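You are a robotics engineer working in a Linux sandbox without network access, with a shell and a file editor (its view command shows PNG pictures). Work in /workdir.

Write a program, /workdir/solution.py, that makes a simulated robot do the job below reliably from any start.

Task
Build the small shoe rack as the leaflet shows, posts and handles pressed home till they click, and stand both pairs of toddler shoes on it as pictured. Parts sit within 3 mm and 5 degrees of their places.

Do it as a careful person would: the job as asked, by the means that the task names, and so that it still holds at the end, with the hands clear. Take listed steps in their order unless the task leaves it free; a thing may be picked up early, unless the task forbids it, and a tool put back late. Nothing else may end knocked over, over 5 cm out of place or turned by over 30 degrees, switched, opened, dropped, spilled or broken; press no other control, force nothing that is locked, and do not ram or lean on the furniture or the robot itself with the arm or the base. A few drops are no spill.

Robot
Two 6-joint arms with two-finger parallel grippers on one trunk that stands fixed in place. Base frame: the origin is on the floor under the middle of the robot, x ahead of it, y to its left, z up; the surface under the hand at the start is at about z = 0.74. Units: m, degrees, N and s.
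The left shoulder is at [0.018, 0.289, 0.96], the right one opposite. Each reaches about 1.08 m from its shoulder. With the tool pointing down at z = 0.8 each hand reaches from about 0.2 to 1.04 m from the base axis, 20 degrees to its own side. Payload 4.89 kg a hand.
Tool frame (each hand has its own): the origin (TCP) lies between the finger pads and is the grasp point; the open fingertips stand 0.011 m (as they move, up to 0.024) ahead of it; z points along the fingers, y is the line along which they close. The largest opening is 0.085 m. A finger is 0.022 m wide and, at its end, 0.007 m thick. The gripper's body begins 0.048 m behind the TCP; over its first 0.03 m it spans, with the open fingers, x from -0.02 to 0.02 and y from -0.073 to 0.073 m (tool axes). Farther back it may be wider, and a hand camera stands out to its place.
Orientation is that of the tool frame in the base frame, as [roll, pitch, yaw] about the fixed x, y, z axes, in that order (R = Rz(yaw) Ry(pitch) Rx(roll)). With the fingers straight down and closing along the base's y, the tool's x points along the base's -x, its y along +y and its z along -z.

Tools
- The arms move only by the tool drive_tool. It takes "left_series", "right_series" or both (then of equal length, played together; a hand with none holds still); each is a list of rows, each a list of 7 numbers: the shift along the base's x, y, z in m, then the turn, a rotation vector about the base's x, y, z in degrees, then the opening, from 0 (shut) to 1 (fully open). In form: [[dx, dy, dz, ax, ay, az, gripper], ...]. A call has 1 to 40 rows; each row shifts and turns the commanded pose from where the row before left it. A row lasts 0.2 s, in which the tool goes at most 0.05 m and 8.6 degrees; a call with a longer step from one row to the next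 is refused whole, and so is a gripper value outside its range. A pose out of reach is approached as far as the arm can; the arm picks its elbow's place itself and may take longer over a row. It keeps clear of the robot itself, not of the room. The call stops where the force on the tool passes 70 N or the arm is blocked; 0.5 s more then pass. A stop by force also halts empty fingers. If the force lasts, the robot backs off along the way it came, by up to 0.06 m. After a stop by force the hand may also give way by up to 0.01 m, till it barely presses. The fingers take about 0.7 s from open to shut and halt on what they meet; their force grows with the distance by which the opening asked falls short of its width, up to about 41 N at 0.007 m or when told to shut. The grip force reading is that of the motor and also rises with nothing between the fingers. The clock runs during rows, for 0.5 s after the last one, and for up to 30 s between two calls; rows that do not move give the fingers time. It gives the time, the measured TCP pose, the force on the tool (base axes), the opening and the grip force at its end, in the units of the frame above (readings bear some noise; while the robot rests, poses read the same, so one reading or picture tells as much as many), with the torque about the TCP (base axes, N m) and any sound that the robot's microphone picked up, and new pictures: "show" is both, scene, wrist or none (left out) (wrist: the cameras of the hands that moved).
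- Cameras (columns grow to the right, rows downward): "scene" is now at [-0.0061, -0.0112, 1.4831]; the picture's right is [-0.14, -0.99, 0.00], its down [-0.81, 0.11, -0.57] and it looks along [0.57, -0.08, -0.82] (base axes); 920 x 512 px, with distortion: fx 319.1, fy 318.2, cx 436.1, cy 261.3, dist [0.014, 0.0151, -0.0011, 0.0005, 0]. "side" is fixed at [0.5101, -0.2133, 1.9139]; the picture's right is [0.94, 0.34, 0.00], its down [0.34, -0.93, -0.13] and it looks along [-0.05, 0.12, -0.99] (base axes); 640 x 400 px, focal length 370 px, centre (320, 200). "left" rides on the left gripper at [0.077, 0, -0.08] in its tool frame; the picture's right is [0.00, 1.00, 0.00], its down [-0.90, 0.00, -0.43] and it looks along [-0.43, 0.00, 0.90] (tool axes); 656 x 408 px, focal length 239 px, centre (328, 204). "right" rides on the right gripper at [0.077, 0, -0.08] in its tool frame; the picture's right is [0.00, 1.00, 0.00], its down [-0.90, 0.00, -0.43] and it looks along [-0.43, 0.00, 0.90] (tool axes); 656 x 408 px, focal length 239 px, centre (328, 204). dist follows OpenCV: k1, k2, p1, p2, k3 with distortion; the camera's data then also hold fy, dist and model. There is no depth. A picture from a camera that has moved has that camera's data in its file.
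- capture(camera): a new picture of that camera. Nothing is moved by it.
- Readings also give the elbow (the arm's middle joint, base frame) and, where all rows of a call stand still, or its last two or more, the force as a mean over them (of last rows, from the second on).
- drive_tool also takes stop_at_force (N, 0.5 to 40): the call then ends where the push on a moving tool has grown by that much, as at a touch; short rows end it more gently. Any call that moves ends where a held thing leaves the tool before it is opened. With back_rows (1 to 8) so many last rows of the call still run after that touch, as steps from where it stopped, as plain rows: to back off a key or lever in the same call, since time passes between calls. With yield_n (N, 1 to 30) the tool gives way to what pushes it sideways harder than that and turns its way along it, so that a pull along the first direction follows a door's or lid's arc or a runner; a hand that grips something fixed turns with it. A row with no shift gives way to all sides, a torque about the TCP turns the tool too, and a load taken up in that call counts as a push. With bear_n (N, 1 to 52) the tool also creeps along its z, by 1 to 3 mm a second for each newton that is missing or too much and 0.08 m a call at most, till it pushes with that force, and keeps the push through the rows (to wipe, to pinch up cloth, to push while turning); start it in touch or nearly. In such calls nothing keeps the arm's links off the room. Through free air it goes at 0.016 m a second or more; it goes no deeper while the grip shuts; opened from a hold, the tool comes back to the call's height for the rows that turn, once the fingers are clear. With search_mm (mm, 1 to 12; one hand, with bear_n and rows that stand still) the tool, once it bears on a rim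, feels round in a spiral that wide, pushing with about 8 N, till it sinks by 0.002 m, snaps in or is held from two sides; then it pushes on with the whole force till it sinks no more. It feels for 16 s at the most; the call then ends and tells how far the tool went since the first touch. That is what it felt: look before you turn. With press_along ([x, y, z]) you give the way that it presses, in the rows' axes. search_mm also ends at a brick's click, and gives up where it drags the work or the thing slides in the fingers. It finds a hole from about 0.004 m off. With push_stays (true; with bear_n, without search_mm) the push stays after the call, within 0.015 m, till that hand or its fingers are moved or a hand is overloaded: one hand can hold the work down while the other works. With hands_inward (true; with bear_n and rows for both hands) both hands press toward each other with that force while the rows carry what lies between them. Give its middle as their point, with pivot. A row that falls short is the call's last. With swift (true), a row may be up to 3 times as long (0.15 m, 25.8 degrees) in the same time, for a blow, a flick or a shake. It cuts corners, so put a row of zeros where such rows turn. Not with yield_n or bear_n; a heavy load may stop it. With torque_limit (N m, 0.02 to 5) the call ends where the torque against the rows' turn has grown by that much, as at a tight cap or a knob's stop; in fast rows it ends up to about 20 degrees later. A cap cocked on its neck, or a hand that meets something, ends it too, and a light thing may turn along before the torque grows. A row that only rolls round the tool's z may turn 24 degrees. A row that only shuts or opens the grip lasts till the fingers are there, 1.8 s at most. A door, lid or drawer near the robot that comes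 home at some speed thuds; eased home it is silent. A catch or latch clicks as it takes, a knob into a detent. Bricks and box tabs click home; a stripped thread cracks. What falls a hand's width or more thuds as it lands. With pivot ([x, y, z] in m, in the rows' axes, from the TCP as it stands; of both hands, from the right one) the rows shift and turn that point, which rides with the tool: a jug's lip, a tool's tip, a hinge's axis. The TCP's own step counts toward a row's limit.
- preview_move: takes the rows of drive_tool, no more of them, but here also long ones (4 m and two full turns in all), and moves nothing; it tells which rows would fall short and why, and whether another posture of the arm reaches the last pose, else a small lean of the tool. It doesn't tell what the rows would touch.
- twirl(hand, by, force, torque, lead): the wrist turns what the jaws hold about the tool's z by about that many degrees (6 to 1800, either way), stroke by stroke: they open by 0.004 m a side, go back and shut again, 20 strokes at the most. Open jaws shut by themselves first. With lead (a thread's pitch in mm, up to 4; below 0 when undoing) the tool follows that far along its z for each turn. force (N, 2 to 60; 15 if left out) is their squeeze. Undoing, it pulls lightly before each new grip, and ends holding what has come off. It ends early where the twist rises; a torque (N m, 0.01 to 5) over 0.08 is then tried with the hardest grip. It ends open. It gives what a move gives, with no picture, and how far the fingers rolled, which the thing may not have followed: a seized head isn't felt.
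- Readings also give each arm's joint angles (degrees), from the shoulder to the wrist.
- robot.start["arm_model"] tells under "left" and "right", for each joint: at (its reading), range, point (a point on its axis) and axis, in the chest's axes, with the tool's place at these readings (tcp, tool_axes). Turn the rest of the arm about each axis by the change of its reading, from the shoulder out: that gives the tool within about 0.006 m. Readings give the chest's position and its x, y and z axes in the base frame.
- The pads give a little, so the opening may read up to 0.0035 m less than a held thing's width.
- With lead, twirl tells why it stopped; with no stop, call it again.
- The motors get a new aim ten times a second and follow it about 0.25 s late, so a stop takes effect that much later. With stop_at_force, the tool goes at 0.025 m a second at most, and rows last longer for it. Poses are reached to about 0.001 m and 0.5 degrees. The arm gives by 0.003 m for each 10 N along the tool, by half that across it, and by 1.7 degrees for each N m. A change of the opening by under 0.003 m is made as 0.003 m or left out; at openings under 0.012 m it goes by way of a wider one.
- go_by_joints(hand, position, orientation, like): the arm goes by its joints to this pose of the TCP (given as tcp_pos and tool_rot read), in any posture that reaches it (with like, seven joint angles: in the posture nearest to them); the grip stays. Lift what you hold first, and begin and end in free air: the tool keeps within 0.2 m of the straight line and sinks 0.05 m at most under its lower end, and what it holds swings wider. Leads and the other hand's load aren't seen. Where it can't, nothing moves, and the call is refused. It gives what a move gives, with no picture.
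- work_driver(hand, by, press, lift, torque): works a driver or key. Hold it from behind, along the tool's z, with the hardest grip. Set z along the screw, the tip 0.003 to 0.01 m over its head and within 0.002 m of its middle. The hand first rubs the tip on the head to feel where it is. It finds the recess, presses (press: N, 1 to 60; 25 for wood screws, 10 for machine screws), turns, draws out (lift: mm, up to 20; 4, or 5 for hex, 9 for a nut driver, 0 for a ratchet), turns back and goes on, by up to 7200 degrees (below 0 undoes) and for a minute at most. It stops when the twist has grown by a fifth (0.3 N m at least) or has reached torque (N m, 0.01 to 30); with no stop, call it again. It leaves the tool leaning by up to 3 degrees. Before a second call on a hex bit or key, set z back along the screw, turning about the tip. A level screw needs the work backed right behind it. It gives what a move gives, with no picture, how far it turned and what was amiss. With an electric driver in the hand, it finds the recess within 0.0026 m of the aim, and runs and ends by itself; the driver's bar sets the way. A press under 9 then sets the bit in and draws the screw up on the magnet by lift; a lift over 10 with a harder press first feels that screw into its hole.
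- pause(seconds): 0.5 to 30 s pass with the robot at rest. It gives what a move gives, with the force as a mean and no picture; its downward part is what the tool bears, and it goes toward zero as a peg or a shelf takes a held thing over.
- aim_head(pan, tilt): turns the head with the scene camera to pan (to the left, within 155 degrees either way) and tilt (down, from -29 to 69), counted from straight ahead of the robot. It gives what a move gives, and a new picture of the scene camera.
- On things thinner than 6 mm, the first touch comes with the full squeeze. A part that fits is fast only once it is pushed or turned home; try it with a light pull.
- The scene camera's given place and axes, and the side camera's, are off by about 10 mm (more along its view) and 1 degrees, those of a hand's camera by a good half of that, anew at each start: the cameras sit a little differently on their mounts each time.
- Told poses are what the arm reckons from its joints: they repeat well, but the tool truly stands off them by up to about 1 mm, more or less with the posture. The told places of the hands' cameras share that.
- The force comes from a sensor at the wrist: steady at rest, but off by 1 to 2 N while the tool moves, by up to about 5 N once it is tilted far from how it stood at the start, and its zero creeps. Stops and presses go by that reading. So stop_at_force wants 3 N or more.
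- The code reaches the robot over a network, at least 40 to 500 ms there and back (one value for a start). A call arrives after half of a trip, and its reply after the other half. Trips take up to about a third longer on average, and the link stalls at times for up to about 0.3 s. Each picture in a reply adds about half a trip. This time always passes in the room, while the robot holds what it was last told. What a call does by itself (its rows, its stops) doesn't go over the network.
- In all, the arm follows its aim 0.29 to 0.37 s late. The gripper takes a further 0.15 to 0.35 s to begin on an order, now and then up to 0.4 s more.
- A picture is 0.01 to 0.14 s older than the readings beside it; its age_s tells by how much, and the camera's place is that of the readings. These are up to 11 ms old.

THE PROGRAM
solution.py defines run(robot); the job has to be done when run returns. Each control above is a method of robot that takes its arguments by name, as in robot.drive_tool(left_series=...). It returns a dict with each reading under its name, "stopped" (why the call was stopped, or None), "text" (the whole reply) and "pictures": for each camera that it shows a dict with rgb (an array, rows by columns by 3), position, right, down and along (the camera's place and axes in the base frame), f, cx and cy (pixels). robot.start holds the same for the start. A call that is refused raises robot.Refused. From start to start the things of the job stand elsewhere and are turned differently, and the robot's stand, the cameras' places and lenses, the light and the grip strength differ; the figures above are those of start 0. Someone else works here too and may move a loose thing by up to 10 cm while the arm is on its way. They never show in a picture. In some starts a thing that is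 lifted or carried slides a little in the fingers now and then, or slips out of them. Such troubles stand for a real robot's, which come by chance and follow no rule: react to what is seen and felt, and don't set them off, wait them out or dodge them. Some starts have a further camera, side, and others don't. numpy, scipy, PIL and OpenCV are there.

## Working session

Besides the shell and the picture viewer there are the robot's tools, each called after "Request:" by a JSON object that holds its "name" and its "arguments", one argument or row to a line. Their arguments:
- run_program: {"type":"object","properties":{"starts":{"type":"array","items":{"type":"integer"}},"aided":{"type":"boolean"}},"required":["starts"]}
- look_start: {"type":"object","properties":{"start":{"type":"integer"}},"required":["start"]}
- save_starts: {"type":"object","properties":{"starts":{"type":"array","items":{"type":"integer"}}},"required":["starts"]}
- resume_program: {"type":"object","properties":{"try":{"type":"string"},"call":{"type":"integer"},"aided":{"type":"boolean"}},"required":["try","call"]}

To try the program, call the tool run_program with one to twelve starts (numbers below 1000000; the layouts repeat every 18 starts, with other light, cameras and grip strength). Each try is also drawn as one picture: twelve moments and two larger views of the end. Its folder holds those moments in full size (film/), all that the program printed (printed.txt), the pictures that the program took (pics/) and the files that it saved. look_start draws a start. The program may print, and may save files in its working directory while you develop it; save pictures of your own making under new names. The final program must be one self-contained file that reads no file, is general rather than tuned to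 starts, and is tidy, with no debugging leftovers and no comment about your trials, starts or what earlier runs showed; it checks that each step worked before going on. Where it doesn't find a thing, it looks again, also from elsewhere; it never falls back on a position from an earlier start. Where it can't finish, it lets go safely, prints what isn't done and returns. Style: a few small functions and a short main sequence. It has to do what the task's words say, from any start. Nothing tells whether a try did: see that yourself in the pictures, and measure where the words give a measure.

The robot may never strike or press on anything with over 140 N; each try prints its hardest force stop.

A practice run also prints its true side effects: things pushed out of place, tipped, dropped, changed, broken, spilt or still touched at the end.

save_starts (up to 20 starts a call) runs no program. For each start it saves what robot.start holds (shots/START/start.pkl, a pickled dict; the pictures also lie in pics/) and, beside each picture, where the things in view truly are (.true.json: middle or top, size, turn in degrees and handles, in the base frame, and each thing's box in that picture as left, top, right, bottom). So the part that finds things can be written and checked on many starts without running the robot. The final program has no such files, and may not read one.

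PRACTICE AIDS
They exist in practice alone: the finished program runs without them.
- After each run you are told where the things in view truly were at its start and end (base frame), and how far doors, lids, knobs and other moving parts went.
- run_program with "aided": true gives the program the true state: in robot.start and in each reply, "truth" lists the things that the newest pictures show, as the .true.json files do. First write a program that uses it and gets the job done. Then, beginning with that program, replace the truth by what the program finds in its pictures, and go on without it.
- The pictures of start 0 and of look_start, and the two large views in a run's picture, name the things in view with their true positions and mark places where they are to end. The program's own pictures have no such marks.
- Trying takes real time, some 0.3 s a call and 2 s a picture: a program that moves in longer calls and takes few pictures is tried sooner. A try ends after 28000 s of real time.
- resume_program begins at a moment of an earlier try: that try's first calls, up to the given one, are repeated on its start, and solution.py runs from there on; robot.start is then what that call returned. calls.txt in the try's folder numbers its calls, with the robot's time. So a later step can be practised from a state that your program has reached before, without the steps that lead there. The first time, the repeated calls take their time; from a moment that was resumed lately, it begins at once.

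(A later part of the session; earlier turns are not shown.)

```bash
cd /workdir && cat src/d_bench.py
```

```text
# ---------------------------------------------------------------- what is on the table

class Failure(Exception):
    """The job can't go on."""


@dataclass
class Move:
    """One way of carrying a part: the tool's poses are given in the part's frame."""
    cost: float
    arm: Arm
    number: int               # which of the part's grips it uses
    take: np.ndarray
    width: float
    grip: np.ndarray
    goal: np.ndarray = None   # the part's pose when it is let go
    rest: np.ndarray = None   # where it comes to rest, if this is only a stop on its way


class Bench:
    """The arms, and all that is known of the things before them."""

    def __init__(self, robot):
        self.arms = [Arm(robot, 'left'), Arm(robot, 'right')]
        self.arm = self.arms[1]
        self.rack = Thing(TIER)
        self.parts = [Thing(kind.shape, kind=kind) for kind, _ in PLACES]
        self.shoes = []                     # those that stand on the rack
        self.holders, self.spots = [], []   # what the parts came in, and where they lay
        self.failed = []                    # the grips that went wrong in the present step
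        self.origin, self.wall = None, np.inf

    def others(self, *but):
        things = [self.rack, *self.parts, *self.shoes, *self.holders]
        return [thing for thing in things if thing.pose is not None and thing not in but]

    def obstacles(self, *but):
        return np.vstack([thing.skin() for thing in self.others(*but)])

    def tick_off(self, part, place):
        self.parts.remove(part)
        if part.kind.shoe:
            self.shoes.append(part)
        else:
            self.rack.shape = Shape(self.rack.shape.pieces + [p.moved(place) for p in part.shape.pieces])

    def berth(self, side):
        """Where the hand on this side waits while the other one works."""
        return frame(0.3, min(0.42, self.wall - 0.25) if side > 0 else -0.55, 1.25) @ DOWN


def room(bench, arm, T, pieces, obstacles):
    """The least gap between pieces that ride on the tool, or the wrist, and the things around."""
    near = apply(inv(T), obstacles)
    near = near[(abs(near[:, 1]) < 0.1) & (abs(near[:, 0]) < 0.26) & (near[:, 2] < 0.14)]
    corners, joints = apply(T, np.vstack([piece.corners for piece in pieces])), arm.wrist(T)[1]
    return min(*(piece.gap(near) for piece in pieces), bench.wall - corners[:, 1].max(),
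               corners[:, 2].min() - bench.origin[2] + 0.004, joints[:, 2].min() - bench.origin[2] - 0.07,
               bench.wall - joints[:, 1].max() - 0.07,
               min(norm(obstacles[::5] - joint, axis=1).min() for joint in joints) - 0.06)


def load(arm, part, in_hand):
    """The pieces that ride on the tool: the hand, and a box round the part that it holds."""
    return hand_shape(round(1000 * arm.width)).pieces + (
        [Piece(None, 1000 * apply(in_hand, part.shape.bounds))] if part else [])


def use(bench, arm):
    if arm is not bench.arm:
        park(bench)
        bench.arm = arm
    return arm


def park(bench):
    arm = bench.arm
    arm.opening = 0.085
    arm.move(arm.within_reach(up(arm.pose, max(1.1 - arm.pose[2, 3], 0))), bench.berth(arm.side))


def travel(bench, goal, part=None, via=()):
    """Rises just enough to pass over all things, goes across and comes down to the goal."""
    arm, path, obstacles = bench.arm, [], bench.obstacles(part)
    pieces = load(arm, part, part and inv(arm.pose) @ part.pose)
    pieces += hand_shape(round(1000 * arm.opening)).pieces[:4]
    stops = [arm.pose, *via, goal]
    for a, b in zip(stops, stops[1:]):
        for z in max(a[2, 3], b[2, 3]) + np.arange(0, 0.3, 0.012):
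            leg = [arm.within_reach(up(T, z - T[2, 3])) for T in (a, b)]
            if all(room(bench, arm, T, pieces, obstacles) > 0.012 for T in arm.between(*leg, 0.4)) or z > 1.12:
                break
        path += leg
    path = [b for a, b in zip([arm.pose, *path], [*path, arm.within_reach(goal)]) if not np.allclose(a, b, atol=1e-4)]
    carry(arm, part, lambda: arm.move(*path))


def carry(arm, part, motion):
    """Runs a motion of the arm, and keeps the pose of the part that it holds up to date."""
    in_hand = part and inv(arm.pose) @ part.pose
    try:
        motion()
    finally:
        if part:
            part.pose = arm.pose @ in_hand
    if part and not arm.holds():
        raise Mishap(f'the {part.kind.name} slipped out')


def look_at(bench, thing, yaw=0):
    """A picture from above, with the whole thing in it."""
    skin, arm = thing.skin(), bench.arm
    length = np.ptp(apply(frame(rz=-yaw), skin)[:, 0])
    x, y, _ = thing.middle()
    T = frame(x, y, skin[:, 2].max() + max(0.11, 0.85 * length), rz=yaw) @ frame(x=-0.015) @ DOWN
    T[1, 3] -= max(arm.wrist(T)[1][:, 1].max() + 0.085 - bench.wall, 0)
    travel(bench, T)
    return arm.look()


# ---------------------------------------------------------------- finding things

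SEEN = 0.6


def confirm(bench, views, thing):
    """Corrects a thing's pose from the pictures, and tells whether it is still about there."""
    trial = Thing(thing.shape, thing.pose, thing.kind)
    found = settle(views, trial, bench.others(thing)) > SEEN
    if found:
        thing.pose = trial.pose
    return found


def ways_to_rest(kind):
    """How a part may be found: as it is laid out, else toppled, else leaning or on top of things."""
    laid_out = [(rest, 0.0075 * (kind is ROD)) for rest in kind.rests[:2 if kind is HANDLE else 1]]
    toppled = [(rest, 0) for rest in kind.rests]
    anyhow = list(product(kind.rests, (0.012, 0.024, 0.036, 0.1535)))
    anyhow += [(slope @ rest, 0) for slope in turns(ry=(5, 12, 22, 35, 55, 70)) for rest in kind.rests]
    return [[lying(kind.shape, *way) for way in ways] for ways in (laid_out, toppled, anyhow)]


def search(bench, views, lost, rests):
    """Finds one of some lost parts that look alike."""
    kind, others, best = lost[0].kind, bench.others(), (0, None, None)
    known = others + [Thing(LEAFLET, frame(*bench.origin))]
    poses = guesses(views, kind.shape, rests, known, bench.origin - (0.34, 0.6, 0), (114, 308))
    for part, pose in product({part.kind: part for part in lost}.values(), poses):
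        trial = Thing(part.shape, pose, part.kind)
        score, fill = settle(views, trial, others), filling(views, trial, known)
        if score > SEEN and fill > (-0.2 if kind.shoe else 0.2) and score + fill / 4 > best[0]:
            best = score + fill / 4, part, trial.pose
    if best[1]:
        best[1].pose = best[2]
    return best[1]


def search_all(bench, views):
    for stage, alike in product(range(3), ([ROD], [RAIL], [HANDLE], SHOES[:2], SHOES[2:], [POST])):
        while lost := [part for part in bench.parts if part.kind in alike and part.pose is None]:
            if not search(bench, views, lost, ways_to_rest(alike[0])[stage]):
                break


def find_rack(bench, views, corner, size):
    best = SEEN
    for pose in guesses(views, bench.rack.shape, turns(), [], corner, size):
        trial = Thing(bench.rack.shape, pose)
        if abs(heading(pose)) < 90 and (score := settle(views, trial, [])) > best:
            bench.rack.pose, best = trial.pose, score
    return best > SEEN


def find_wall(bench, view):
    """The wall begins where the table's wooden top ends on the left."""
    bench.origin = bench.rack.pose[:3, 3].copy()
    grid = frame(*bench.origin - (0.12, 0, 0.012)) @ np.diag([CELL, CELL, 1, 1])
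    wooden = view.flatten(view.likeness['wood'], grid, (20, 230)).mean(1) > 0.3
    bench.wall = bench.origin[1] + CELL * np.flatnonzero(wooden).max(initial=0)
    return wooden.any()


def survey(bench, views=(), shift=0):
    """Looks over the whole table, checks all that was known and searches for all that is lost."""
    views = list(views)
    for arm in sorted(bench.arms, key=lambda arm: arm is not bench.arm):
        use(bench, arm).opening = 0.085
        for x, y, z in ((-0.16, 0.1, 0.3), (-0.03, 0.2, 0.36), (-0.13, 0.36, 0.3)):
            x, y, z = bench.origin + (x + shift, arm.side * (y - 2 * shift), z)
            travel(bench, frame(x, min(y, bench.wall - 0.24), z) @ DOWN)
            views.append(arm.look())
    if not confirm(bench, views, bench.rack):
        find_rack(bench, views, bench.origin - (0.2, 0.2, 0), (80, 100))
    doubtful = {part: part.pose for part in bench.parts
                if part.pose is not None and not confirm(bench, views, part)}
    for part in doubtful:
        part.pose = None
    search_all(bench, views)
    for part, last_seen in doubtful.items():
        part.pose = last_seen if part.pose is None else part.pose


def find_tier(bench):
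    """Takes an overview, from elsewhere if need be; finds the tier and the wall beside the table."""
    arm = use(bench, bench.arms[0])
    for x, y in ((0.48, 0.1), (0.56, 0), (0.42, 0.2)):
        arm.move(up(arm.pose, 1.15 - arm.pose[2, 3]), frame(x, y, 1.15) @ DOWN)
        view = arm.look()
        if find_rack(bench, [view], np.array([0.3, -0.4, 0.745]), (150, 200)) and find_wall(bench, view):
            return view
    raise Failure("the rack's bottom tier can't be seen")


def get_to_know(bench):
    """Finds the tier, learns on it how the cameras sit, and finds the parts and their holders."""
    views = [find_tier(bench)]
    for arm in bench.arms:
        use(bench, arm)
        for yaw, lean, distance in ((0, 0, 0.36), (-85, 28, 0.3), (0, 30, 0.3), (85, 28, 0.3)):
            aim = frame(*bench.origin, rz=yaw * arm.side) @ frame(ry=-lean - 11.5) @ frame(z=distance + 0.03, ry=11.5)
            travel(bench, aim @ DOWN @ frame(-0.077, 0, 0.08))
            views.append(arm.look())
    calibrate(views, bench.rack)
    if support(views, bench.rack, []) < SEEN:
        raise Failure("the cameras don't agree on where the tier is")
    find_wall(bench, views[0])
    survey(bench, views[:1])
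    for part in bench.parts:
        if part.pose is not None:
            spot = frame(*part.middle()[:2], bench.origin[2], rz=heading(part.pose))
            bench.spots.append(spot[:3, 3])
            bench.holders += [Thing(shape, spot) for kind, shape in ((POST, RING), (ROD, STANDS)) if part.kind is kind]


# ---------------------------------------------------------------- choosing a grip

APPROACH, HOVER = 0.05, 0.035


def withdrawal(T):
    """How much the fingers open to let go at this pose, and where the hand then draws back to:
    along the fingers or, if they lie nearly flat, level, so that the lower one drags nothing."""
    away = back(T, APPROACH)
    return (0.01, away) if T[2, 2] < -0.5 else (0.018, up(away, T[2, 3] - away[2, 3]))


def awkwardness(bench, arm, T, opening, obstacles, extra=()):
    """The cost of having the hand at a pose and drawing it back from there; infinite if it can't."""
    cost = arm.strain(T)
    if cost == np.inf or apply(T, (0, 0, -0.2))[0] > bench.origin[0] + 0.13:
        return np.inf
    if norm(np.vstack([T[:3, 3], arm.wrist(T)[1]])[:, :2] - bench.berth(-arm.side)[:2, 3], axis=1).min() < 0.2:
        return np.inf
    hand = hand_shape(round(1000 * opening)).pieces
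    gap = min(*(room(bench, arm, pose, hand, obstacles) for pose in (T, withdrawal(T)[1])),
              *(piece.gap(apply(inv(T), obstacles)) - 0.008 for piece in extra))
    return cost + 300 * max(0.004 - gap, 0) if gap > -0.003 else np.inf


def ways_to_take(bench, part, pose):
    """For each arm and grip, the easiest way of taking the part as it lies at this pose."""
    kind, obstacles, moves = part.kind, bench.obstacles(part), []
    leans = [mm(z=30, rx=a) @ mm(z=-30) for a in ((0, 10, -10, 20, -20) if kind.shoe else (0,))]
    for arm, (number, (grip, width)) in product(bench.arms, enumerate(kind.grips)):
        ways = []
        for twin, lean in product(kind.twins, leans):
            T = pose @ twin @ lean @ grip
            sunk = bench.origin[2] - apply(T, hand_shape(round(1000 * width)).pieces[0].corners)[:, 2].min()
            if T[2, 2] < -0.5 and (sunk < 0 or abs(T[2, 1]) < 0.2):
                short = max(sunk, 0) / -T[2, 2]
                cost = awkwardness(bench, arm, back(T, short), width + kind.spare, obstacles)
                cost += 15 * abs(grip[0, 3] - kind.grips[0][0][0, 3]) + 0.3 * (arm is not bench.arm)
                cost += bench.failed.count((arm, number))
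                ways.append(Move(cost, arm, number, back(twin @ lean @ grip, short), width, back(grip, short)))
        moves += sorted(ways, key=lambda move: move.cost)[:1]
    return [move for move in moves if move.cost < np.inf]


def ways_to_put(bench, part, takes, goal, obstacles, free=False):
    """The moves that bring a part to a goal; `free` asks for room all round the part there."""
    moves = []
    for move, twin in product(takes, part.kind.twins):
        T = goal @ twin @ move.grip
        if move.arm.strain(T) < np.inf:
            extra = [Piece(None, 1000 * apply(inv(move.grip), part.shape.bounds))] if free else []
            cost = awkwardness(bench, move.arm, T, move.width + withdrawal(T)[0], obstacles, extra)
            moves.append(replace(move, cost=move.cost + cost, goal=goal @ twin))
    return [move for move in moves if move.cost < np.inf]


def plan(bench, part, goal):
    """The easiest move to the goal or, if there is none, to a free spot from which there is one."""
    kind, obstacles, takes = part.kind, bench.obstacles(part), ways_to_take(bench, part, part.pose)
    if moves := ways_to_put(bench, part, takes, goal, obstacles):
        return min(moves, key=lambda move: move.cost)
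    for rolls in [(0,)] + [(a, -a) for a in (20, 25, 30, 36)]:
        moves = []
        for spot, yaw, roll in product(bench.spots, range(0, 360, 45), rolls):
            leaning, rest = (frame(*spot, rz=yaw) @ lying(part.shape, frame(rx=a), 0) for a in (roll, 0))
            moves += [replace(move, cost=move.cost + 3 * norm(spot - part.middle()), rest=rest)
                      for move in ways_to_put(bench, part, takes, leaning, obstacles, free=True)]
        for move in sorted(moves, key=lambda move: move.cost)[:30]:
            if ways_to_put(bench, part, ways_to_take(bench, part, move.rest), goal, obstacles):
                return move
    return None


def choose(bench, kind, goal):
    """The nearest part of this kind that can be moved, and its move."""
    parts = [part for part in bench.parts if part.kind is kind and part.pose is not None]
    for part in sorted(parts, key=lambda part: norm(part.middle() - goal[:3, 3])):
        if move := plan(bench, part, goal):
            return part, move
    raise Mishap(f'no {kind.name} is ' + ('within grasp' if parts else 'to be seen'))
```

```bash
cd /workdir && cat src/e_steps.py; cat dev/log.py dev/h.py dev/lg.sh dev/mk.sh
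```

```text
# ---------------------------------------------------------------- handling one part

SEATED = 0.006   # a part that stops higher than this above its goal has met a rim


def pick_up(bench, part, move):
    """Looks at the part from above and again from close by, and takes it."""
    arm, planned = use(bench, move.arm), part.pose
    arm.opening = 0.085
    far = look_at(bench, part, arm.coordinates(part.pose @ move.take)[6])
    if not confirm(bench, [far], part) or misfit(part.pose, planned, part.shape) > 0.02:
        raise Mishap(f'the {part.kind.name} is no longer where it was')
    arm.opening = move.width + part.kind.spare
    travel(bench, back(part.pose @ move.take, APPROACH))
    near = arm.look()
    if not (confirm(bench, [near], part) and confirm(bench, [far, near], part)):
        raise Mishap(f'the {part.kind.name} has moved')
    T = part.pose @ move.take
    arm.feel(back(T, APPROACH - 0.01), T)
    short = apply(inv(arm.pose), T[:3, 3])[2]
    if short > 0.007:
        raise Mishap(f'the fingers met something on their way round the {part.kind.name}')
    if short > 0.0008:
        arm.move(back(arm.pose, 0.001))
    arm.grip(0)
    if abs(arm.width - move.width) > 0.003 + 0.12 * move.width:
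        raise Mishap(f'the {part.kind.name} is not between the fingers')
    part.pose = T @ inv(move.grip)


def see_in_hand(bench, view, part):
    """Corrects the pose of the part in the hand, where it may have slid or sit off its middle."""
    tool, others = view.hand.pose, bench.others(part)
    play = (4, 2, 3, 3, 3, 3) if part.kind.shoe else (0.01 if part.kind is ROD else 4, 1, 1.5, 0.1, 1, 0.2)
    best = 0.45, part.pose
    for shift in (0, 15, -15, 30, -30) if part.kind in (RAIL, HANDLE) else (0,):
        trial = Thing(part.shape, part.pose @ mm(x=shift))
        refine([view], trial, others, play, (10, 6, 4, 2.5), about=tool)
        best = max(best, (support([view], trial, others) - 0.08 * (shift != 0), trial.pose), key=lambda b: b[0])
    part.pose = best[1]


def lower(arm, part, goal, force):
    """Lowers the part till it touches, and tells how far above its goal it stays."""
    T = goal @ inv(part.pose) @ arm.pose
    above = up(T, min(arm.pose[2, 3] - T[2, 3], HOVER - 0.005))
    carry(arm, part, lambda: arm.feel(above, up(T, -0.006), force=force))
    return arm.pose[2, 3] - T[2, 3]


def seat(arm, part, goal):
    """Lowers the part into its place, feeling for the way in; tells whether it went home."""
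    kind, arm.heard = part.kind, ''
    gap = lower(arm, part, goal, 4)
    if kind.shoe:
        return gap < 0.01
    if gap > 0.002 and not (kind.clicks and gap < SEATED):
        gap = lower(arm, part, goal, 15)
    if gap > SEATED and kind is not ROD:
        height = arm.pose[2, 3]
        carry(arm, part, lambda: arm.drive([STILL] * 3, bear_n=12, search_mm=4, press_along=[0, 0, -1]))
        gap -= height - arm.pose[2, 3]
    if gap < SEATED and kind.clicks and 'snap' not in arm.heard:
        carry(arm, part, lambda: arm.drive([[0, 0, -0.0035, 0, 0, 0]] * 4 + [STILL]))
    return gap < SEATED or 'snap' in arm.heard


def let_go(arm):
    arm.grip(min(arm.width + withdrawal(arm.pose)[0], 0.085))
    away = withdrawal(arm.pose)[1]
    rise = [up(away, 0.05)] if angle(-UP, away[:3, 2]) > 45 else []
    arm.move(away, *rise, pace=0.4)


def hover(arm, part, goal):
    """The tool's pose at which the part hangs just above its goal."""
    return up(goal @ inv(part.pose) @ arm.pose, HOVER)


def set_down(bench, part, goal):
    travel(bench, hover(bench.arm, part, goal), part)
    lower(bench.arm, part, up(goal, -0.004), 3)
    let_go(bench.arm)


def put_in(bench, part, goal):
    """Carries the part to its place, looks at it and the rack once more, and seats it."""
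    arm, place = bench.arm, inv(bench.rack.pose) @ goal
    to_corner = bench.rack.pose[:3, :3] @ (-0.11 - place[0, 3], 0.2 * place[1, 3], 0)
    via = [frame(*to_corner) @ hover(arm, part, goal)] if part.kind is POST else []
    for _ in range(3):
        travel(bench, hover(arm, part, bench.rack.pose @ place), part, via)
        view, via = arm.look(), []
        see_in_hand(bench, view, part)
        if not confirm(bench, [view], bench.rack):
            raise Mishap('the rack is no longer where it was')
        if seat(arm, part, bench.rack.pose @ place):
            part.pose = bench.rack.pose @ place
            return let_go(arm)
        carry(arm, part, lambda: arm.move(up(arm.pose, 0.02), pace=0.3))
    raise Mishap(f"the {part.kind.name} won't go in")


def press_home(bench, part):
    """Presses on top of a part with the shut fingertips, and listens for the click."""
    arm, skin = bench.arm, part.skin()
    T = frame(*part.middle()[:2], skin[:, 2].max() + 0.024) @ DOWN
    arm.opening, arm.heard = 0, ''
    travel(bench, up(T, 0.02))
    arm.feel(up(T, 0.015), up(T, -0.006))
    arm.drive([STILL] * 10, bear_n=38)
    arm.move(up(arm.pose, APPROACH), pace=0.4)
    return 'snap' in arm.heard


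def in_place(bench, part, place, limit):
    """Whether a part is seen within `limit` and 4 degrees of its place."""
    off = [inv(bench.rack.pose @ place @ twin) @ part.pose for twin in part.kind.twins]
    if part.kind in (POST, ROD):
        return any(norm(T[:3, 3]) < limit and angle(T[:3, 0], (1, 0, 0)) < 4 for T in off)
    return any(norm(T[:2, 3]) < limit and abs(T[2, 3]) < 0.005 and norm(turn_of(T)) < 4 for T in off)


def inspect(bench, part):
    """Looks at a part from above; tells whether it and the rack are about where they should be."""
    bench.arm.opening = 0.085
    view = look_at(bench, part)
    return confirm(bench, [view], bench.rack) and confirm(bench, [view], part)


def bring(bench, part, move, place):
    """Makes one move with a part; tells whether the part now sits at its place."""
    arm, origin = move.arm, part.pose
    try:
        pick_up(bench, part, move)
        origin = part.pose
        if move.rest is None:
            put_in(bench, part, move.goal)
        else:
            set_down(bench, part, move.goal)
            part.pose = move.rest
    except Mishap:
        bench.failed.append((arm, move.number))
        if arm.holds() and abs(arm.width - move.width) < 0.01:
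            set_down(bench, part, origin)
        raise
    if part.kind.clicks and move.rest is None and 'snap' in arm.heard:
        return True
    if not inspect(bench, part):
        raise Mishap(f'the {part.kind.name} is not where it was let go')
    sits = in_place(bench, part, place, 0.0023 if part.kind.shoe else 0.004)
    return sits and (not part.kind.clicks or press_home(bench, part))


# ---------------------------------------------------------------- the job

def fit(bench, kind, place):
    """Gets a part of this kind to its place. After a mishap it looks for all things anew."""
    bench.failed = []
    for attempt in range(8):
        try:
            part, move = choose(bench, kind, bench.rack.pose @ place)
            if bring(bench, part, move, place):
                return bench.tick_off(part, place)
        except Mishap as mishap:
            print(f'{kind.name}: {mishap}; looking again')
            let_go(bench.arm)
            survey(bench, shift=0.03 * (attempt % 3 - 1))
    raise Failure(f'the {kind.name} could not be put in its place')


def check_shoes(bench):
    """Looks at each shoe on the rack once more; gives the steps that have to be done again."""
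    again = []
    for kind, place in PLACES[-len(SHOES):]:
        shoe = next(shoe for shoe in bench.shoes if shoe.kind is kind)
        use(bench, min(bench.arms, key=lambda arm: arm.stretch(shoe.pose @ DOWN)))
        if not (inspect(bench, shoe) and in_place(bench, shoe, place, 0.003)):
            bench.shoes.remove(shoe)
            bench.parts.append(shoe)
            again.append((kind, place))
    return again


def work_through(bench, todo):
    while todo:
        fit(bench, *todo[0])
        todo.pop(0)


def run(robot):
    bench, todo = Bench(robot), list(PLACES)
    try:
        get_to_know(bench)
        work_through(bench, todo)
        todo += check_shoes(bench)
        work_through(bench, todo)
    except (Failure, Mishap, robot.Refused) as reason:
        print(f'Stopped: {reason}. Not done:', ', '.join(kind.name for kind, _ in todo))
        let_go(bench.arm)
    park(bench)


# ---- development logging only
import pickle as _pk, time as _time, traceback as _tb
_LOG=open('log.txt','w',buffering=1); _S=dict(n=0,calls=0,t=0,truth={},bench=None)
def _log(*a): _LOG.write(f"[{_S['calls']} t{_S['t']:.0f}] "+' '.join(str(x) for x in a)+'\n')
np.set_printoptions(precision=1,suppress=True,linewidth=200)
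_read=Arm.read
def _r(self,reply):
    _read(self,reply); _S['t']=reply['time_s']; _S['calls']+=1; self.force=reply[self.name+'_ft_force']
    ex=[l for l in reply['text'].splitlines() if not l.startswith(('left_','right_','chest','head','time_s','stop')) and 'joints allow' not in l]
    if reply['stopped'] and 'as much as was asked' not in reply['stopped']: ex.append(reply['stopped'][:150])
    if ex: _log('   !',ex)
Arm.read=_r
def _look(self):
    r=self.robot.capture(camera=self.name); _S['calls']+=1; _S['n']+=1; _S['truth']=r.get('truth') or []
    v=View(r['pictures'][self.name],self.camera,Thing(hand_shape(round(1000*self.width)),self.pose)); v.n=_S['n']
    b=_S['bench']
    _pk.dump(dict(pic={**r['pictures'][self.name],'rgb':cv2.imencode('.png',r['pictures'][self.name]['rgb'])[1]},truth=_S['truth'],hand=self.name,pose=self.pose,width=self.width,cam=(self.camera.pose,self.camera.grey),
        rack=b.rack.pose,built=_S.setdefault('built',[]),parts=[(p.kind.name,p.pose) for p in b.parts],shoes=[(p.kind.name,p.pose) for p in b.shoes],holders=[(h.shape is RING,h.pose) for h in b.holders],origin=b.origin,wall=b.wall,spots=b.spots),open(f"v{_S['n']:03}.pkl",'wb'))
    return v
Arm.look=_look
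def _err(t):
    key={'post':'rack post','rod':'shelf rod'}.get(t.kind.name,t.kind.name.replace(' shoe','')) if t.kind else 'bottom tier'
    m=t.middle() if t.kind else apply(t.pose,TIER.middle)
    c=[x for x in _S['truth'] if key in x['name']]
    if not c: return ''
    x=min(c,key=lambda x:norm(m-x['centre'])); return f"err {(m-x['centre'])*1000} {wrap(2*(heading(t.pose)-x['yaw']+(90 if not t.kind or t.kind is RAIL else 0)))/2:.1f} tilt {angle(t.pose[:3,0 if t.kind is POST else 2],UP):.0f}/{x['tilt']}"
def _wrap(name,after):
    f=globals()[name]
    def g(*a,**k):
        try: r=f(*a,**k)
        except (Mishap,Failure) as e:
            if name in('bring','choose'): _log('MISHAP',e)
            raise
        after(r,*a,**k); return r
    globals()[name]=g
_settle=settle
def settle(v,t,o): _S['score']=_settle(v,t,o); return _S['score']
_wrap('confirm',lambda r,b,v,t: len(v)<3 and _log('  confirm',t.kind.name if t.kind else 'rack',[x.n for x in v],r,f"{_S['score']:.2f}",_err(t)))
_wrap('search',lambda r,b,v,l,rests: _log('  search',l[0].kind.name,len(rests),r and (r.kind.name,(r.middle()-b.origin)*1000,round(heading(r.pose)),round(angle(r.pose[:3,2],UP)))))
def _d(arm,T): c=arm.coordinates(T); return f'l{norm(c[3:6]):.0f}y{c[6]:.0f}'
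_wrap('choose',lambda r,b,k,g: _log('MOVE',k.name,r[1].arm.name,f'{r[1].cost:.1f}',(r[0].middle()-b.origin)*1000,_d(r[1].arm,r[0].pose@r[1].take),_d(r[1].arm,r[1].goal@r[1].grip),'' if r[1].rest is None else ('via',(r[1].rest[:3,3]-b.origin)*1000)))
_wrap('pick_up',lambda r,b,p,m: _log('  picked',f'w{m.arm.width*1000:.1f}',(inv(m.arm.pose)@p.pose)[:3,3]*1000-inv(m.grip)[:3,3]*1000))
_sih=see_in_hand
def see_in_hand(b,v,p):
    a=inv(v.hand.pose)@p.pose; m=apply(a,p.shape.middle); _sih(b,v,p); c=inv(v.hand.pose)@p.pose
    _log('  inhand',v.n,(apply(c,p.shape.middle)-m)*1000,turn_of(c@inv(a)),f'{support([v],p,b.others(p)):.2f}',_err(p))
_wrap('lower',lambda r,a,p,g,f: _log('  lower',f,f'gap {r*1000:.1f}',a.force))
_wrap('seat',lambda r,a,p,g: _log('  seat',r,a.heard,a.force))
_wrap('press_home',lambda r,b,p: _log('  press',r))
_wrap('in_place',lambda r,b,p,pl,lim: _log('  in_place',r,min(((inv(b.rack.pose@pl@t)@p.pose)[:3,3]*1000 for t in p.kind.twins),key=norm),min((turn_of(inv(b.rack.pose@pl@t)@p.pose) for t in p.kind.twins),key=norm)))
_wrap('calibrate',lambda r,v,t: _log('calibrated',t.pose[:3,3]*1000,[np.r_[a.camera.pose[:3,3]*1000,turn_of(a.camera.pose)] for a in _S['bench'].arms],support(v,t,[]).round(2),_err(t)))
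_wrap('find_wall',lambda r,b,v: _log('wall',round(b.wall-b.origin[1],3)))
_bi=Bench.tick_off
def _b(self,part,place): _bi(self,part,place); part.kind.shoe or _S['built'].append((part.kind.name,place))
Bench.tick_off=_b
_init=Bench.__init__
def _i(self,robot): _init(self,robot); _S['bench']=self; _S['calls']=0
Bench.__init__=_i
_run=run
def run(robot):
    try: _run(robot)
    except Exception: _log(_tb.format_exc()); raise
    _log('END cpu',round(_time.process_time()))
import sys,pickle,time,glob,os
for f in sorted(glob.glob('/workdir/src/[a-z]_*.py')): exec(compile(open(f).read(),f,'exec'))
np.set_printoptions(precision=2,suppress=True,linewidth=200)
STARTS=(0,4,5,6,7,9,11,12,13,14,15,17)
def loadv(f,cams):
    d=pickle.load(open(f,'rb')); h=d['hand']; st=d['state']
    v=View(d['pic'],cams[h],Thing(hand_shape(round(1000*st[h+'_width'])),frame(*st[h+'_tcp_pos'],*st[h+'_tool_rot'])))
    v.truth=d['truth']; return v
def draw(view,things,sc=1.5,hand=False):
    im=cv2.resize(np.clip(view.rgb*(2.5 if hand else 1),0,255).astype(np.uint8),None,fx=sc,fy=sc,interpolation=cv2.INTER_CUBIC)
    for t in things:
        P,miss,_=view.edges(t,[o for o in things if o is not t],2.5)
        for a,m in zip((view.project(P)[0]+.5)*sc-.5,miss): cv2.circle(im,tuple(np.round(a*16).astype(int).tolist()),14,(0,255,0) if abs(m)<1.5 else (255,0,0),-1,cv2.LINE_AA,4)
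    if hand:
        for p in view.hand.shape.pieces:
            q=view.project(apply(view.hand.pose,p.corners))[0]
            cv2.polylines(im,[cv2.convexHull(np.clip(q*sc,-5000,5000).astype(np.int32))],True,(255,255,0),1)
    return im
def save(name,ims,cols=2):
    ims=[i[::-1,::-1] for i in ims]
    h=max(i.shape[0] for i in ims); w=max(i.shape[1] for i in ims)
    W=np.zeros((h*((len(ims)+cols-1)//cols),w*cols,3),np.uint8)
    for n,i in enumerate(ims): W[n//cols*h:n//cols*h+i.shape[0],n%cols*w:n%cols*w+i.shape[1]]=i
    cv2.imwrite(name,W[...,::-1])
cal=pickle.load(open('/workdir/v/cal.pkl','rb'))
def cams_of(s):
    c={}
    for k,(p,g) in cal[s][0].items(): c[k]=Camera(); c[k].pose=p; c[k].grey=g
    return c

KINDS={k.name:k for k in [POST,RAIL,ROD,HANDLE,*SHOES]}
def lv(run,n):
    """load a logged view with its bench"""
    import types
    d=pickle.load(open(f'/workdir/runs/{run}/v{n:03}.pkl','rb'))
    cam=Camera(); cam.pose,cam.grey=d['cam']
    v=View({**d['pic'],'rgb':cv2.imdecode(d['pic']['rgb'],1)},cam,Thing(hand_shape(round(1000*d['width'])),d['pose'])); v.truth=d['truth']; v.d=d
    b=Bench.__new__(Bench); b.origin,b.wall,b.spots=d['origin'],d['wall'],d['spots']
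    b.rack=Thing(Shape(TIER.pieces+[p.moved(pl) for k,pl in d['built'] for p in KINDS[k].shape.pieces]),d['rack'])
    b.parts=[Thing(KINDS[k].shape,p,KINDS[k]) for k,p in d['parts']]
    b.shoes=[Thing(KINDS[k].shape,p,KINDS[k]) for k,p in d.get('shoes',[])]; b.failed=[]
    b.holders=[Thing(RING if r else STANDS,p) for r,p in d['holders']]
    return v,b
# lg.sh run from-pattern count
grep -v "joints allow a turn about the tool's z of: [^']*\"\]$" /workdir/runs/$1/log.txt | sed -n "/$2/,\$p" | grep -v "confirm rack.*True\|confirm .*[0-9], [0-9]*\] True" | sed 's/"\(left\|right\) joints allow[^"]*",* *//; s/array//g; s/  */ /g' | head -$3 | cut -c1-${4:-135}
cd /workdir; cat src/a_shapes.py src/b_vision.py src/c_arm.py src/d_bench.py src/e_steps.py "$@" > solution.py; python3 -c "import solution" ; rm -f log.txt; wc -l solution.py
```

```bash
cd /workdir && ls runs/ && for s in 8 1; do echo == $s; sh dev/lg.sh 012_start$s "MOVE rod" 70; done
```

```text
002_start1
003_start0
004_start3
005_start10
005_start2
006_start2
007_start2
008_start3
009_start0
009_start11
009_start12
009_start13
009_start14
009_start15
009_start17
009_start4
009_start5
009_start6
009_start7
009_start9
010_start0
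010_start12
010_start5
011_start0
011_start1
011_start12
011_start13
011_start15
011_start16
011_start2
011_start3
011_start4
011_start5
011_start7
011_start8
012_start0
012_start1
012_start12
012_start13
012_start15
012_start16
012_start2
012_start3
012_start4
012_start5
012_start7
012_start8
== 8
[131 t279] MOVE rod left 0.5 [ -90.6 -251.4 12.9] l0y-0 l0y90 
[133 t284] confirm rod [44] True 0.95 err [ 0.3 -0.5 1.8] -0.1 tilt 0/0
[135 t286] confirm rod [45] True 0.97 err [-0.2 -0.2 1.8] -0.1 tilt 0/0
[137 t291] picked w10.8 [-0. 0.1 -0. ]
[139 t296] inhand 46 [-0.1 -0.1 -0. ] [ 0. -0.6 0.2] 0.94 err [-0.4 -0.6 1. ] -0.3 tilt 0/0
[140 t300] lower 4 gap -0.0 [-0.8, 0.2, -0.1]
[140 t300] seat True [-0.8, 0.2, -0.1]
[144 t306] confirm rod [47] True 0.97 err [ 2. 3.6 -1.5] -1.5 tilt 3/0
[144 t306] in_place False [ 3.2 -2.3 -2.7] [-1.5 2.3 -1.4]
[144 t306] MOVE rod left 1.1 [ 61.6 3. 144.7] l3y89 l0y90 
[146 t312] confirm rod [48] True 0.95 err [ 1. 3.6 -1.5] -0.8 tilt 3/0
[148 t315] confirm rod [49] True 0.95 err [ 0.7 3.7 -1.5] -0.6 tilt 3/0
[150 t320] picked w10.3 [-0.5 -0.5 -0.3]
[152 t322] inhand 50 [-0.1 0.1 -0.1] [-0. -0.3 0.1] 0.92 err [ 0.3 3.9 -1.9] -0.6 tilt 0/3
[153 t325] lower 4 gap 2.8 [-0.7, -0.1, 1.1]
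[154 t327] lower 15 gap 2.6 [-0.3, 0.2, 13.5]
[154 t327] seat True [-0.3, 0.2, 13.5]
[158 t334] confirm rod [51] True 0.89 err [ 2.9 -1.1 -5.3] 1.1 tilt 0/2
[158 t334] in_place False [-5. -2.5 1.4] [-0. 0. 1.2]
[158 t334] MOVE rod left 1.0 [ 62.6 -5.7 147.9] l0y-89 l0y90 
[160 t340] confirm rod [52] True 0.92 err [ 1.1 -1.4 -5.3] 0.3 tilt 0/2
[162 t342] confirm rod [53] True 0.95 err [-0.1 -1.4 -5.3] -0.1 tilt 0/2
[164 t348] picked w10.3 [-0.3 0. 0.7]
[166 t353] inhand 54 [-0. -0.2 -1.9] [-0. -0.1 0.3] 0.96 err [-0.3 0.5 -1.1] -0.7 tilt 1/2
[167 t357] lower 4 gap -3.0 [-0.5, -0.4, 0.1]
[167 t357] seat True [-0.5, -0.4, 0.1]
[171 t364] confirm rod [55] True 0.96 err [ 2.6 2.6 -3.7] -1.7 tilt 3/0
[171 t364] in_place False [ 2.4 -4.8 -4.3] [-0.8 -3. -1.6]
[171 t364] MOVE rod left 1.1 [ 63.2 2. 142.4] l3y88 l0y90 
[173 t369] confirm rod [56] True 0.95 err [ 0.9 2.5 -3.7] -0.7 tilt 3/0
[175 t372] confirm rod [57] True 0.97 err [-0. 4.9 -3.7] -0.3 tilt 3/0
[177 t377] picked w10.8 [ 0.9 -0.3 0.4]
[179 t380] inhand 58 [-0.2 -0.5 -0.3] [ 0. -0.9 0.2] 0.95 err [ 0.7 8.8 -2.6] -0.1 tilt 1/3
[180 t383] lower 4 gap 0.5 [-0.5, -0.4, 1.1]
[180 t383] seat True [-0.5, -0.4, 1.1]
[184 t390] confirm rod [59] True 0.90 err [ 3.2 8.5 -5.3] 0.9 tilt 0/2
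[184 t390] in_place True [0.7 2.9 0.8] [-0. 0. 1.]
[184 t390] MOVE rod right 0.8 [ -89.9 -293.4 12.9] l0y-0 l0y90 
[187 t399] confirm rod [60] True 0.95 err [ 0.8 -0.5 1.8] -0.1 tilt 0/0
[189 t402] confirm rod [61] True 0.97 err [-1.3 -0.7 1.8] -0.1 tilt 0/0
[192 t408] picked w10.8 [ 0.5 -0.4 2. ]
[194 t412] inhand 62 [-0. 0.1 -0.2] [-0. -0. 0.1] 0.91 err [ 0.8 -1.2 1.7] -0.4 tilt 0/1
[195 t415] lower 4 gap 0.1 [-0.6, 0.5, 1.3]
[195 t415] seat True [-0.6, 0.5, 1.3]
[199 t422] confirm rod [63] True 0.92 err [1.4 0.1 1.7] -0.0 tilt 0/0
[199 t422] in_place True [ 0.8 -0.4 0.1] [-0. 0. 0.1]
[199 t422] MOVE rod right 0.5 [ -90.1 -335.4 12.9] l0y-0 l0y90 
[201 t426] confirm rod [64] True 0.95 err [ 0.1 -0.8 1.8] -0.1 tilt 0/0
[203 t429] confirm rod [65] True 0.97 err [-1.1 -0.7 1.8] -0.1 tilt 0/0
[205 t434] picked w10.8 [-0.5 -0.7 0.1]
[207 t439] inhand 66 [ 0.1 0.6 -0.4] [-0. 0.3 0.1] 0.96 err [ 0.3 -0.6 2.6] -0.2 tilt 0/0
[208 t442] lower 4 gap 1.3 [-1.4, 0.5, 2.1]
[208 t442] seat True [-1.4, 0.5, 2.1]
[212 t449] confirm rod [67] True 0.97 err [ 0.4 -1.3 1.7] 0.0 tilt 0/0
[212 t449] in_place True [ 0.3 0.2 -0.1] [0. 0. 0.1]
[212 t449] MOVE rod right 0.5 [ -89.9 -377.4 12.9] l0y-0 l0y90 
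[214 t454] confirm rod [68] True 0.95 err [ 0.5 -0.8 1.8] -0.1 tilt 0/0
[216 t456] confirm rod [69] True 0.97 err [-1.1 -1. 1.8] -0.1 tilt 0/0
[218 t461] picked w10.8 [ 0.1 -0. 0.2]
[220 t466] inhand 70 [-0. -0.4 -0.1] [ 0. -0.1 0. ] 0.81 err [ 1.1 -0.2 1.7] -0.1 tilt 0/1
[221 t469] lower 4 gap -0.0 [-0.9, 0.9, 2.2]
[221 t469] seat True [-0.9, 0.9, 2.2]
[225 t476] confirm rod [71] True 0.97 err [ 1.1 -1.2 1.7] -0.3 tilt 0/0
[225 t476] in_place True [-0.3 -0. -0. ] [-0. -0. -0.2]
[225 t476] MOVE rod right 0.5 [ -90.2 -419.5 12.9] l0y-0 l0y90 
[227 t480] confirm rod [72] True 0.95 err [ 0.5 -0.9 1.8] -0.1 tilt 0/0
[229 t483] confirm rod [73] True 0.97 err [-1.2 -0.9 1.8] -0.1 tilt 0/0
[231 t488] picked w10.8 [ 0.6 -0.3 0.5]
[233 t493] inhand 74 [-0. 0. -0.2] [-0. -0.1 -0.1] 0.95 err [ 0.7 -1.1 2. ] -0.2 tilt 0/1
[234 t496] lower 4 gap 0.0 [-0.8, 0.5, 1.4]
== 1
[156 t337] MOVE rod right 1.3 [-117.1 -211.1 13. ] l0y0 l0y89 
[159 t346] confirm rod [52] True 0.95 err [0.4 0.2 1.5] 0.1 tilt 0/0
[161 t348] confirm rod [53] True 0.97 err [ 0.4 -0.2 1.5] 0.1 tilt 0/0
[163 t354] picked w10.4 [-0.1 -0. 0.4]
[165 t358] inhand 54 [ 0. -0.2 -0.1] [ 0. 0.1 -0. ] 0.97 err [-0.1 0. 1.2] 0.1 tilt 0/0
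[166 t361] lower 4 gap 0.1 [-0.1, -0.1, 0.6]
[166 t361] seat True [-0.1, -0.1, 0.6]
[170 t368] confirm rod [55] True 0.95 err [ 2.6 0.1 -3.8] -0.8 tilt 4/0
[170 t368] in_place False [-0. -2.4 -5.2] [ 3.4 -1.7 -0.7]
[170 t368] MOVE rod right 1.2 [ 59.4 -0.1 142.7] l4y88 l0y89 
[172 t374] confirm rod [56] True 0.90 err [ 0.2 0.2 -3.8] -0.2 tilt 4/0
[174 t376] confirm rod [57] True 0.94 err [ 0.2 0.4 -3.8] -0.1 tilt 4/0
[176 t382] picked w10.4 [1.3 1. 0.8]
[178 t384] inhand 58 [ 0.1 -1. -1.6] [0. 0.4 0. ] 0.97 err [ 0.7 6.8 -2.8] 0.0 tilt 0/4
[179 t387] lower 4 gap 2.2 [-0.1, -0.1, 0.8]
[180 t389] lower 15 gap 2.2 [-0.3, -0.2, 1.3]
[180 t389] seat True [-0.3, -0.2, 1.3]
[184 t395] confirm rod [59] True 0.91 err [ 4.1 -0.8 -5.6] 1.0 tilt 0/2
[184 t395] in_place False [ 7.9 3.5 -2. ] [ 0. -0. 1.1]
[184 t395] MOVE rod right 1.0 [ 61. -8. 147.9] l0y-90 l0y89 
[186 t400] confirm rod [60] True 0.95 err [ 0.8 -0.8 -5.6] 0.1 tilt 0/2
[188 t403] confirm rod [61] True 0.97 err [-0.6 -0.8 -5.6] -0.3 tilt 0/2
[191 t410] picked w10.4 [0.4 0.2 2.2]
[193 t416] inhand 62 [ 0.1 -0.5 -1.6] [0. 0.4 0. ] 0.97 err [ 0.1 -0. -3.7] 0.3 tilt 0/2
[194 t419] lower 4 gap -4.6 [0.3, -0.3, 1.1]
[194 t419] seat True [0.3, -0.3, 1.1]
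[198 t426] confirm rod [63] True 0.97 err [ 3. -0.1 -4.4] -1.0 tilt 4/0
[198 t426] in_place False [ 0.3 1.3 -6.3] [-3.8 -2. -1. ]
[198 t426] MOVE rod right 1.4 [ 59.9 -0.2 142.1] l4y88 l0y89 
[200 t431] confirm rod [64] True 0.92 err [ 0.3 -0. -4.4] -0.3 tilt 4/0
[202 t434] confirm rod [65] True 0.95 err [-0.9 0.1 -4.4] 0.2 tilt 4/0
[204 t439] picked w10.4 [0.3 0.9 0.6]
[206 t441] inhand 66 [ 0.1 -0.8 -1.7] [0. 0.4 0. ] 0.97 err [ 0.3 1.9 -3.1] 0.1 tilt 0/5
[207 t445] lower 4 gap -4.0 [-0.3, -0.1, 0.9]
[207 t445] seat True [-0.3, -0.1, 0.9]
[211 t451] confirm rod [67] True 0.87 err [ 0.7 -0.2 1.3] -0.2 tilt 0/1
[211 t451] in_place True [-2. -0.4 0.1] [-0. 0. -0.1]
[211 t451] MOVE rod right 0.5 [-117.1 -253.2 13. ] l0y-0 l0y89 
[213 t455] confirm rod [68] True 0.95 err [-0.2 0.1 1.5] 0.1 tilt 0/0
[215 t458] confirm rod [69] True 0.97 err [-0.9 -0.1 1.5] 0.1 tilt 0/0
[217 t463] picked w10.7 [ 0.7 -0.5 0.1]
[219 t468] inhand 70 [ 0. 0.1 -0.2] [-0. 0. 0.1] 0.96 err [ 0.3 -1.3 1.8] -0.2 tilt 0/0
[220 t471] lower 4 gap 0.5 [-0.1, -0.3, 1.0]
[220 t471] seat True [-0.1, -0.3, 1.0]
[224 t478] confirm rod [71] True 0.96 err [ 3.5 1.3 -4.4] -1.6 tilt 4/0
[224 t478] in_place False [ 1.7 -5.6 -3.3] [ 3.6 2.4 -1.5]
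[224 t478] MOVE rod right 3.0 [ 30.4 2.1 142.2] l12y88 l0y89 
[226 t483] confirm rod [72] True 0.76 err [ 0.7 -0.3 -4.4] -0.4 tilt 4/0
[228 t486] confirm rod [73] True 0.97 err [ 1.3 1.4 -4.4] -0.8 tilt 4/0
[231 t492] picked w10.7 [0.3 0.7 7.5]
[233 t495] inhand 74 [ 0.1 -1.1 -1.3] [0. 0.3 0. ] 0.97 err [ 0.6 -0.6 -3.1] -0.1 tilt 0/12
[234 t498] lower 4 gap -4.4 [0.4, -0.3, 1.1]
[234 t498] seat True [0.4, -0.3, 1.1]
[238 t505] confirm rod [75] True 0.97 err [ 3.7 1.8 -3.9] -1.5 tilt 5/15
[238 t505] in_place False [ 2.1 -4.6 -4.1] [ 3.8 2.5 -1.5]
[238 t505] MOVE rod right 3.1 [ 30.6 2.7 142.6] l11y88 l0y89 
[240 t511] confirm rod [76] True 0.79 err [ 1. -0.2 -3.9] -0.3 tilt 5/15
[242 t514] confirm rod [77] True 0.97 err [ 1.4 1.5 -3.9] -0.5 tilt 5/15
[245 t520] picked w10.7 [ 0.2 -0.4 4.9]
[247 t522] inhand 78 [ 0.1 0.2 -1.3] [-0. 0.2 0.2] 0.97 err [ 0.4 -0. -3. ] -0.4 tilt 0/28
[248 t526] lower 4 gap -3.8 [0.0, -0.6, 1.2]
[248 t526] seat True [0.0, -0.6, 1.2]
[252 t533] confirm rod [79] True 0.96 err [ 3.1 1.3 -4.2] -1.5 tilt 3/22
[252 t533] in_place False [-1.8 0.3 -6.5] [-0.7 2.4 -1.4]
[252 t533] MOVE rod right 3.0 [ 31. 2.2 142.3] l3y87 l0y89 
[254 t538] confirm rod [80] True 0.76 err [ 0. -0.4 -4.2] -0.3 tilt 3/22
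[256 t541] confirm rod [81] True 0.97 err [ 0.1 1.1 -4.2] -0.2 tilt 3/22
[272 t568] MOVE rod right 3.8 [ 32.2 3.1 142.3] l3y87 l0y89 
[275 t581] confirm rod [88] True 0.75 err [ 0.6 0.2 -4.2] -0.2 tilt 3/22
[277 t583] confirm rod [89] True 0.97 err [ 0.3 1.2 -4.2] -0.2 tilt 3/22
```

```bash
cd /workdir && cat dev/mock.py; for s in 0 13 15 16; do echo == $s; grep -A8 "MOVE rod" runs/012_start$s/log.txt | grep -E "lower|in_place" | cut -c1-100 | head -16; done
```

```text
"""kinematic mock: python3 dev/mock.py LAYOUT [slip_prob move_prob seed]"""
import sys,os,pickle,time,numpy as np,cv2
lay=sys.argv[1]; ps,pm,seed=(list(map(float,sys.argv[2:]))+[0,0,0])[:3]
os.makedirs(f'/tmp/mock{lay}',exist_ok=True); os.chdir(f'/tmp/mock{lay}')
exec(compile(open('/workdir/solution.py').read(),'solution.py','exec'))
rng=np.random.default_rng(int(seed)); K={k.name:k for k in [POST,RAIL,ROD,HANDLE,*SHOES]}
COL=dict(blue=(40,75,130),white=(215,215,220),pink=(190,110,150),teal=(40,120,115))
class Robot:
    class Refused(Exception): pass
    def __init__(s):
        s.start=pickle.load(open(f'/workdir/shots/{lay}/start.pkl','rb')); d=pickle.load(open(f'/workdir/runs/011_start{lay}/v016.pkl','rb'))
        s.rack=Thing(TIER,d['rack']); s.z=d['rack'][2,3]; s.wall=d['wall']; s.parts=[Thing(K[k].shape,p,K[k]) for k,p in d['parts']]
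        s.T={h:frame(*s.start[h+'_tcp_pos'],*s.start[h+'_tool_rot']) for h in('left','right')}; s.w=dict(left=.085,right=.085); s.held={}; s.t=0; s.slip=None; s.snapped=set()
    def reply(s,stopped=None,text=''):
        r=dict(stopped=stopped,text=text,time_s=s.t)
        for h,T in s.T.items(): r.update({h+'_tcp_pos':T[:3,3].tolist(),h+'_tool_rot':Rotation.from_matrix(T[:3,:3]).as_euler('xyz',degrees=True).tolist(),h+'_width':s.w[h],h+'_ft_force':[0,0,0]})
        return r
    def place(s,p,tol=.006):
        for k,pl in PLACES:
            G=s.rack.pose@pl
            if k is p.kind and norm((p.pose-G)[:2,3])<tol and p.pose[2,3]<G[2,3]+.02 and p.pose[2,3]>G[2,3]-.02: return G
    def drop(s,p,wild=False):
        G=s.place(p)
        if G is not None and not wild: p.pose[2,3]=G[2,3]; return
        rest=p.kind.rests[rng.integers(len(p.kind.rests))] if wild else p.kind.rests[0]
        if wild and p.kind is POST: rest=p.kind.rests[1]
        x,y=p.middle()[:2]
        if wild: x,y=s.rack.pose[:2,3]+(-.19,rng.choice([-.29,-.33,0.0])*(p.kind is not ROD)+(p.kind is ROD)*-.2)
        p.pose=frame(x,y,rz=heading(p.pose))@lying(p.shape,rest,s.z)
    def drive_tool(s,left_series=None,right_series=None,**o):
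        h='left' if left_series else 'right'; rows=np.array(left_series or right_series); text=''; s.t+=.6
        assert len(rows)<=40 and norm(rows[:,:3],axis=1).max()<=.05 and norm(rows[:,3:6],axis=1).max()<=8.6 and (rows[:,6]>=0).all() and (rows[:,6]<=1).all()
        if 'bear_n' in o: return s.reply(None,'heard: snap' if o['bear_n']>30 else '')
        for r in rows:
            s.t+=.2; T=s.T[h]; N=twist(T[:3,3]+r[:3],r[3:6])@frame(*-T[:3,3])@T; s.T[h]=N; w=r[6]*.085
            if h in s.held and w>s.w[h]: s.drop(s.held.pop(h)[0])
            if h not in s.held:
                s.w[h]=w
                for p in s.parts if w==0 else []:
                    q=apply(inv(N),p.skin()); q=q[(abs(q[:,0])<.011)&(abs(q[:,2]-.005)<.019)&(abs(q[:,1])<.032)]
                    if len(q)>2:
                        s.w[h]=min((g[1] for g in p.kind.grips),key=lambda g:abs(g-np.ptp(q[:,1]))); s.held[h]=p,inv(N)@p.pose; s.slip=rng.integers(4,12) if rng.random()<ps else None; break
            else:
                p,G=s.held[h]; p.pose=N@G; P=s.place(p); low=(p.pose[2,3]-P[2,3]) if P is not None else p.skin()[:,2].min()-s.z
                if s.slip is not None:
                    s.slip-=1
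                    if s.slip==0: s.held.pop(h); s.w[h]=0; s.slip=None; s.drop(p,True); return s.reply('the held thing left the tool')
                if low<0 and r[2]<0:
                    s.T[h]=up(N,-low); p.pose=s.T[h]@G
                    if o: return s.reply('changed by as much as was asked')
                    if P is not None and p.kind.clicks and p not in s.snapped: s.snapped.add(p); text='heard: snap'
        if not s.held and not o and rng.random()<pm:
            p=min(s.parts,key=lambda p:norm(p.middle()-s.T[h][:3,3]))
            if s.place(p) is None and p.kind is not POST: p.pose=frame(*rng.uniform(-.025,.025,2))@p.pose
        return s.reply(None,text)
    def capture(s,camera):
        T=s.T[camera]; C=frame(.077,0,-.08); C[:3,:3]=Rotation.from_matrix(np.c_[(0,1,0),(-.9,0,-.43),(-.43,0,.9)]).as_matrix(); C=T@C
        v,u=np.mgrid[:408,:656]; rays=np.dstack([(u-327.5)/239,(v-203.5)/239,np.ones(u.shape)])@C[:3,:3].T; eye=C[:3,3]
        D=np.where(rays[...,2]<-.01,(s.z-eye[2])/np.minimum(rays[...,2],-.01),9); P=eye+rays*D[...,None]-s.rack.pose[:3,3]
        im=np.zeros((408,656,3),np.float32)+(110,110,112); im[(P[...,1]<s.wall-s.rack.pose[1,3])&(P[...,1]>-.62)&(P[...,0]>-.3)&(P[...,0]<.3)]=(150,105,55)
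        im[(abs(P[...,1])<.46)&(P[...,0]>-.275)&(P[...,0]<.085)]=(85,85,90); D=D+.002
        for t in [s.rack,*s.parts,Thing(hand_shape(round(1000*s.w[camera])),T)]:
            e=apply(inv(t.pose),eye)
            for pc in t.shape.pieces:
                q=apply(inv(C)@t.pose,pc.corners)
                if q[:,2].max()<.01: continue
                px=q[:,:2]/np.maximum(q[:,2:],1e-3)*239+(327.5,203.5); (a,b),(c,d)=np.clip(px.min(0),0,(656,408)).astype(int),np.clip(px.max(0)+2,0,(656,408)).astype(int)
                if a>=c or b>=d: continue
                sl=(rays[b:d,a:c]@(t.pose[:3,:3]@pc.planes[:,:3].T)+1e-12).astype(np.float32); re=-(pc.planes[:,:3]@e+pc.planes[:,3]).astype(np.float32)/sl
                en=np.where(sl<0,re,0).max(2); hit=(en>0)&(en<np.minimum(np.where(sl>0,re,9).min(2),D[b:d,a:c]))
                D[b:d,a:c][hit]=en[hit]; im[b:d,a:c][hit]=COL.get(pc.colour,(200,200,200) if t.kind else (20,20,20))
        r=s.reply(); r['pictures']={camera:dict(rgb=cv2.GaussianBlur(im,(0,0),.8).astype(np.uint8),position=eye,right=C[:3,0],down=C[:3,1],along=C[:3,2],f=239,cx=328,cy=204)}
        return r
    def pause(s,seconds): s.t+=seconds; return s.reply()
R=Robot(); t0=time.time(); run(R)
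print([(p.kind.name,(p.middle()-R.rack.pose[:3,3]).round(3)*1000) for p in R.parts if R.place(p,.003) is None]); print('placed',sum(R.place(p,.003) is not None for p in R.parts),'of 17; sim',round(R.t),'real',round(time.time()-t0))
== 0
== 13
== 15
== 16
```

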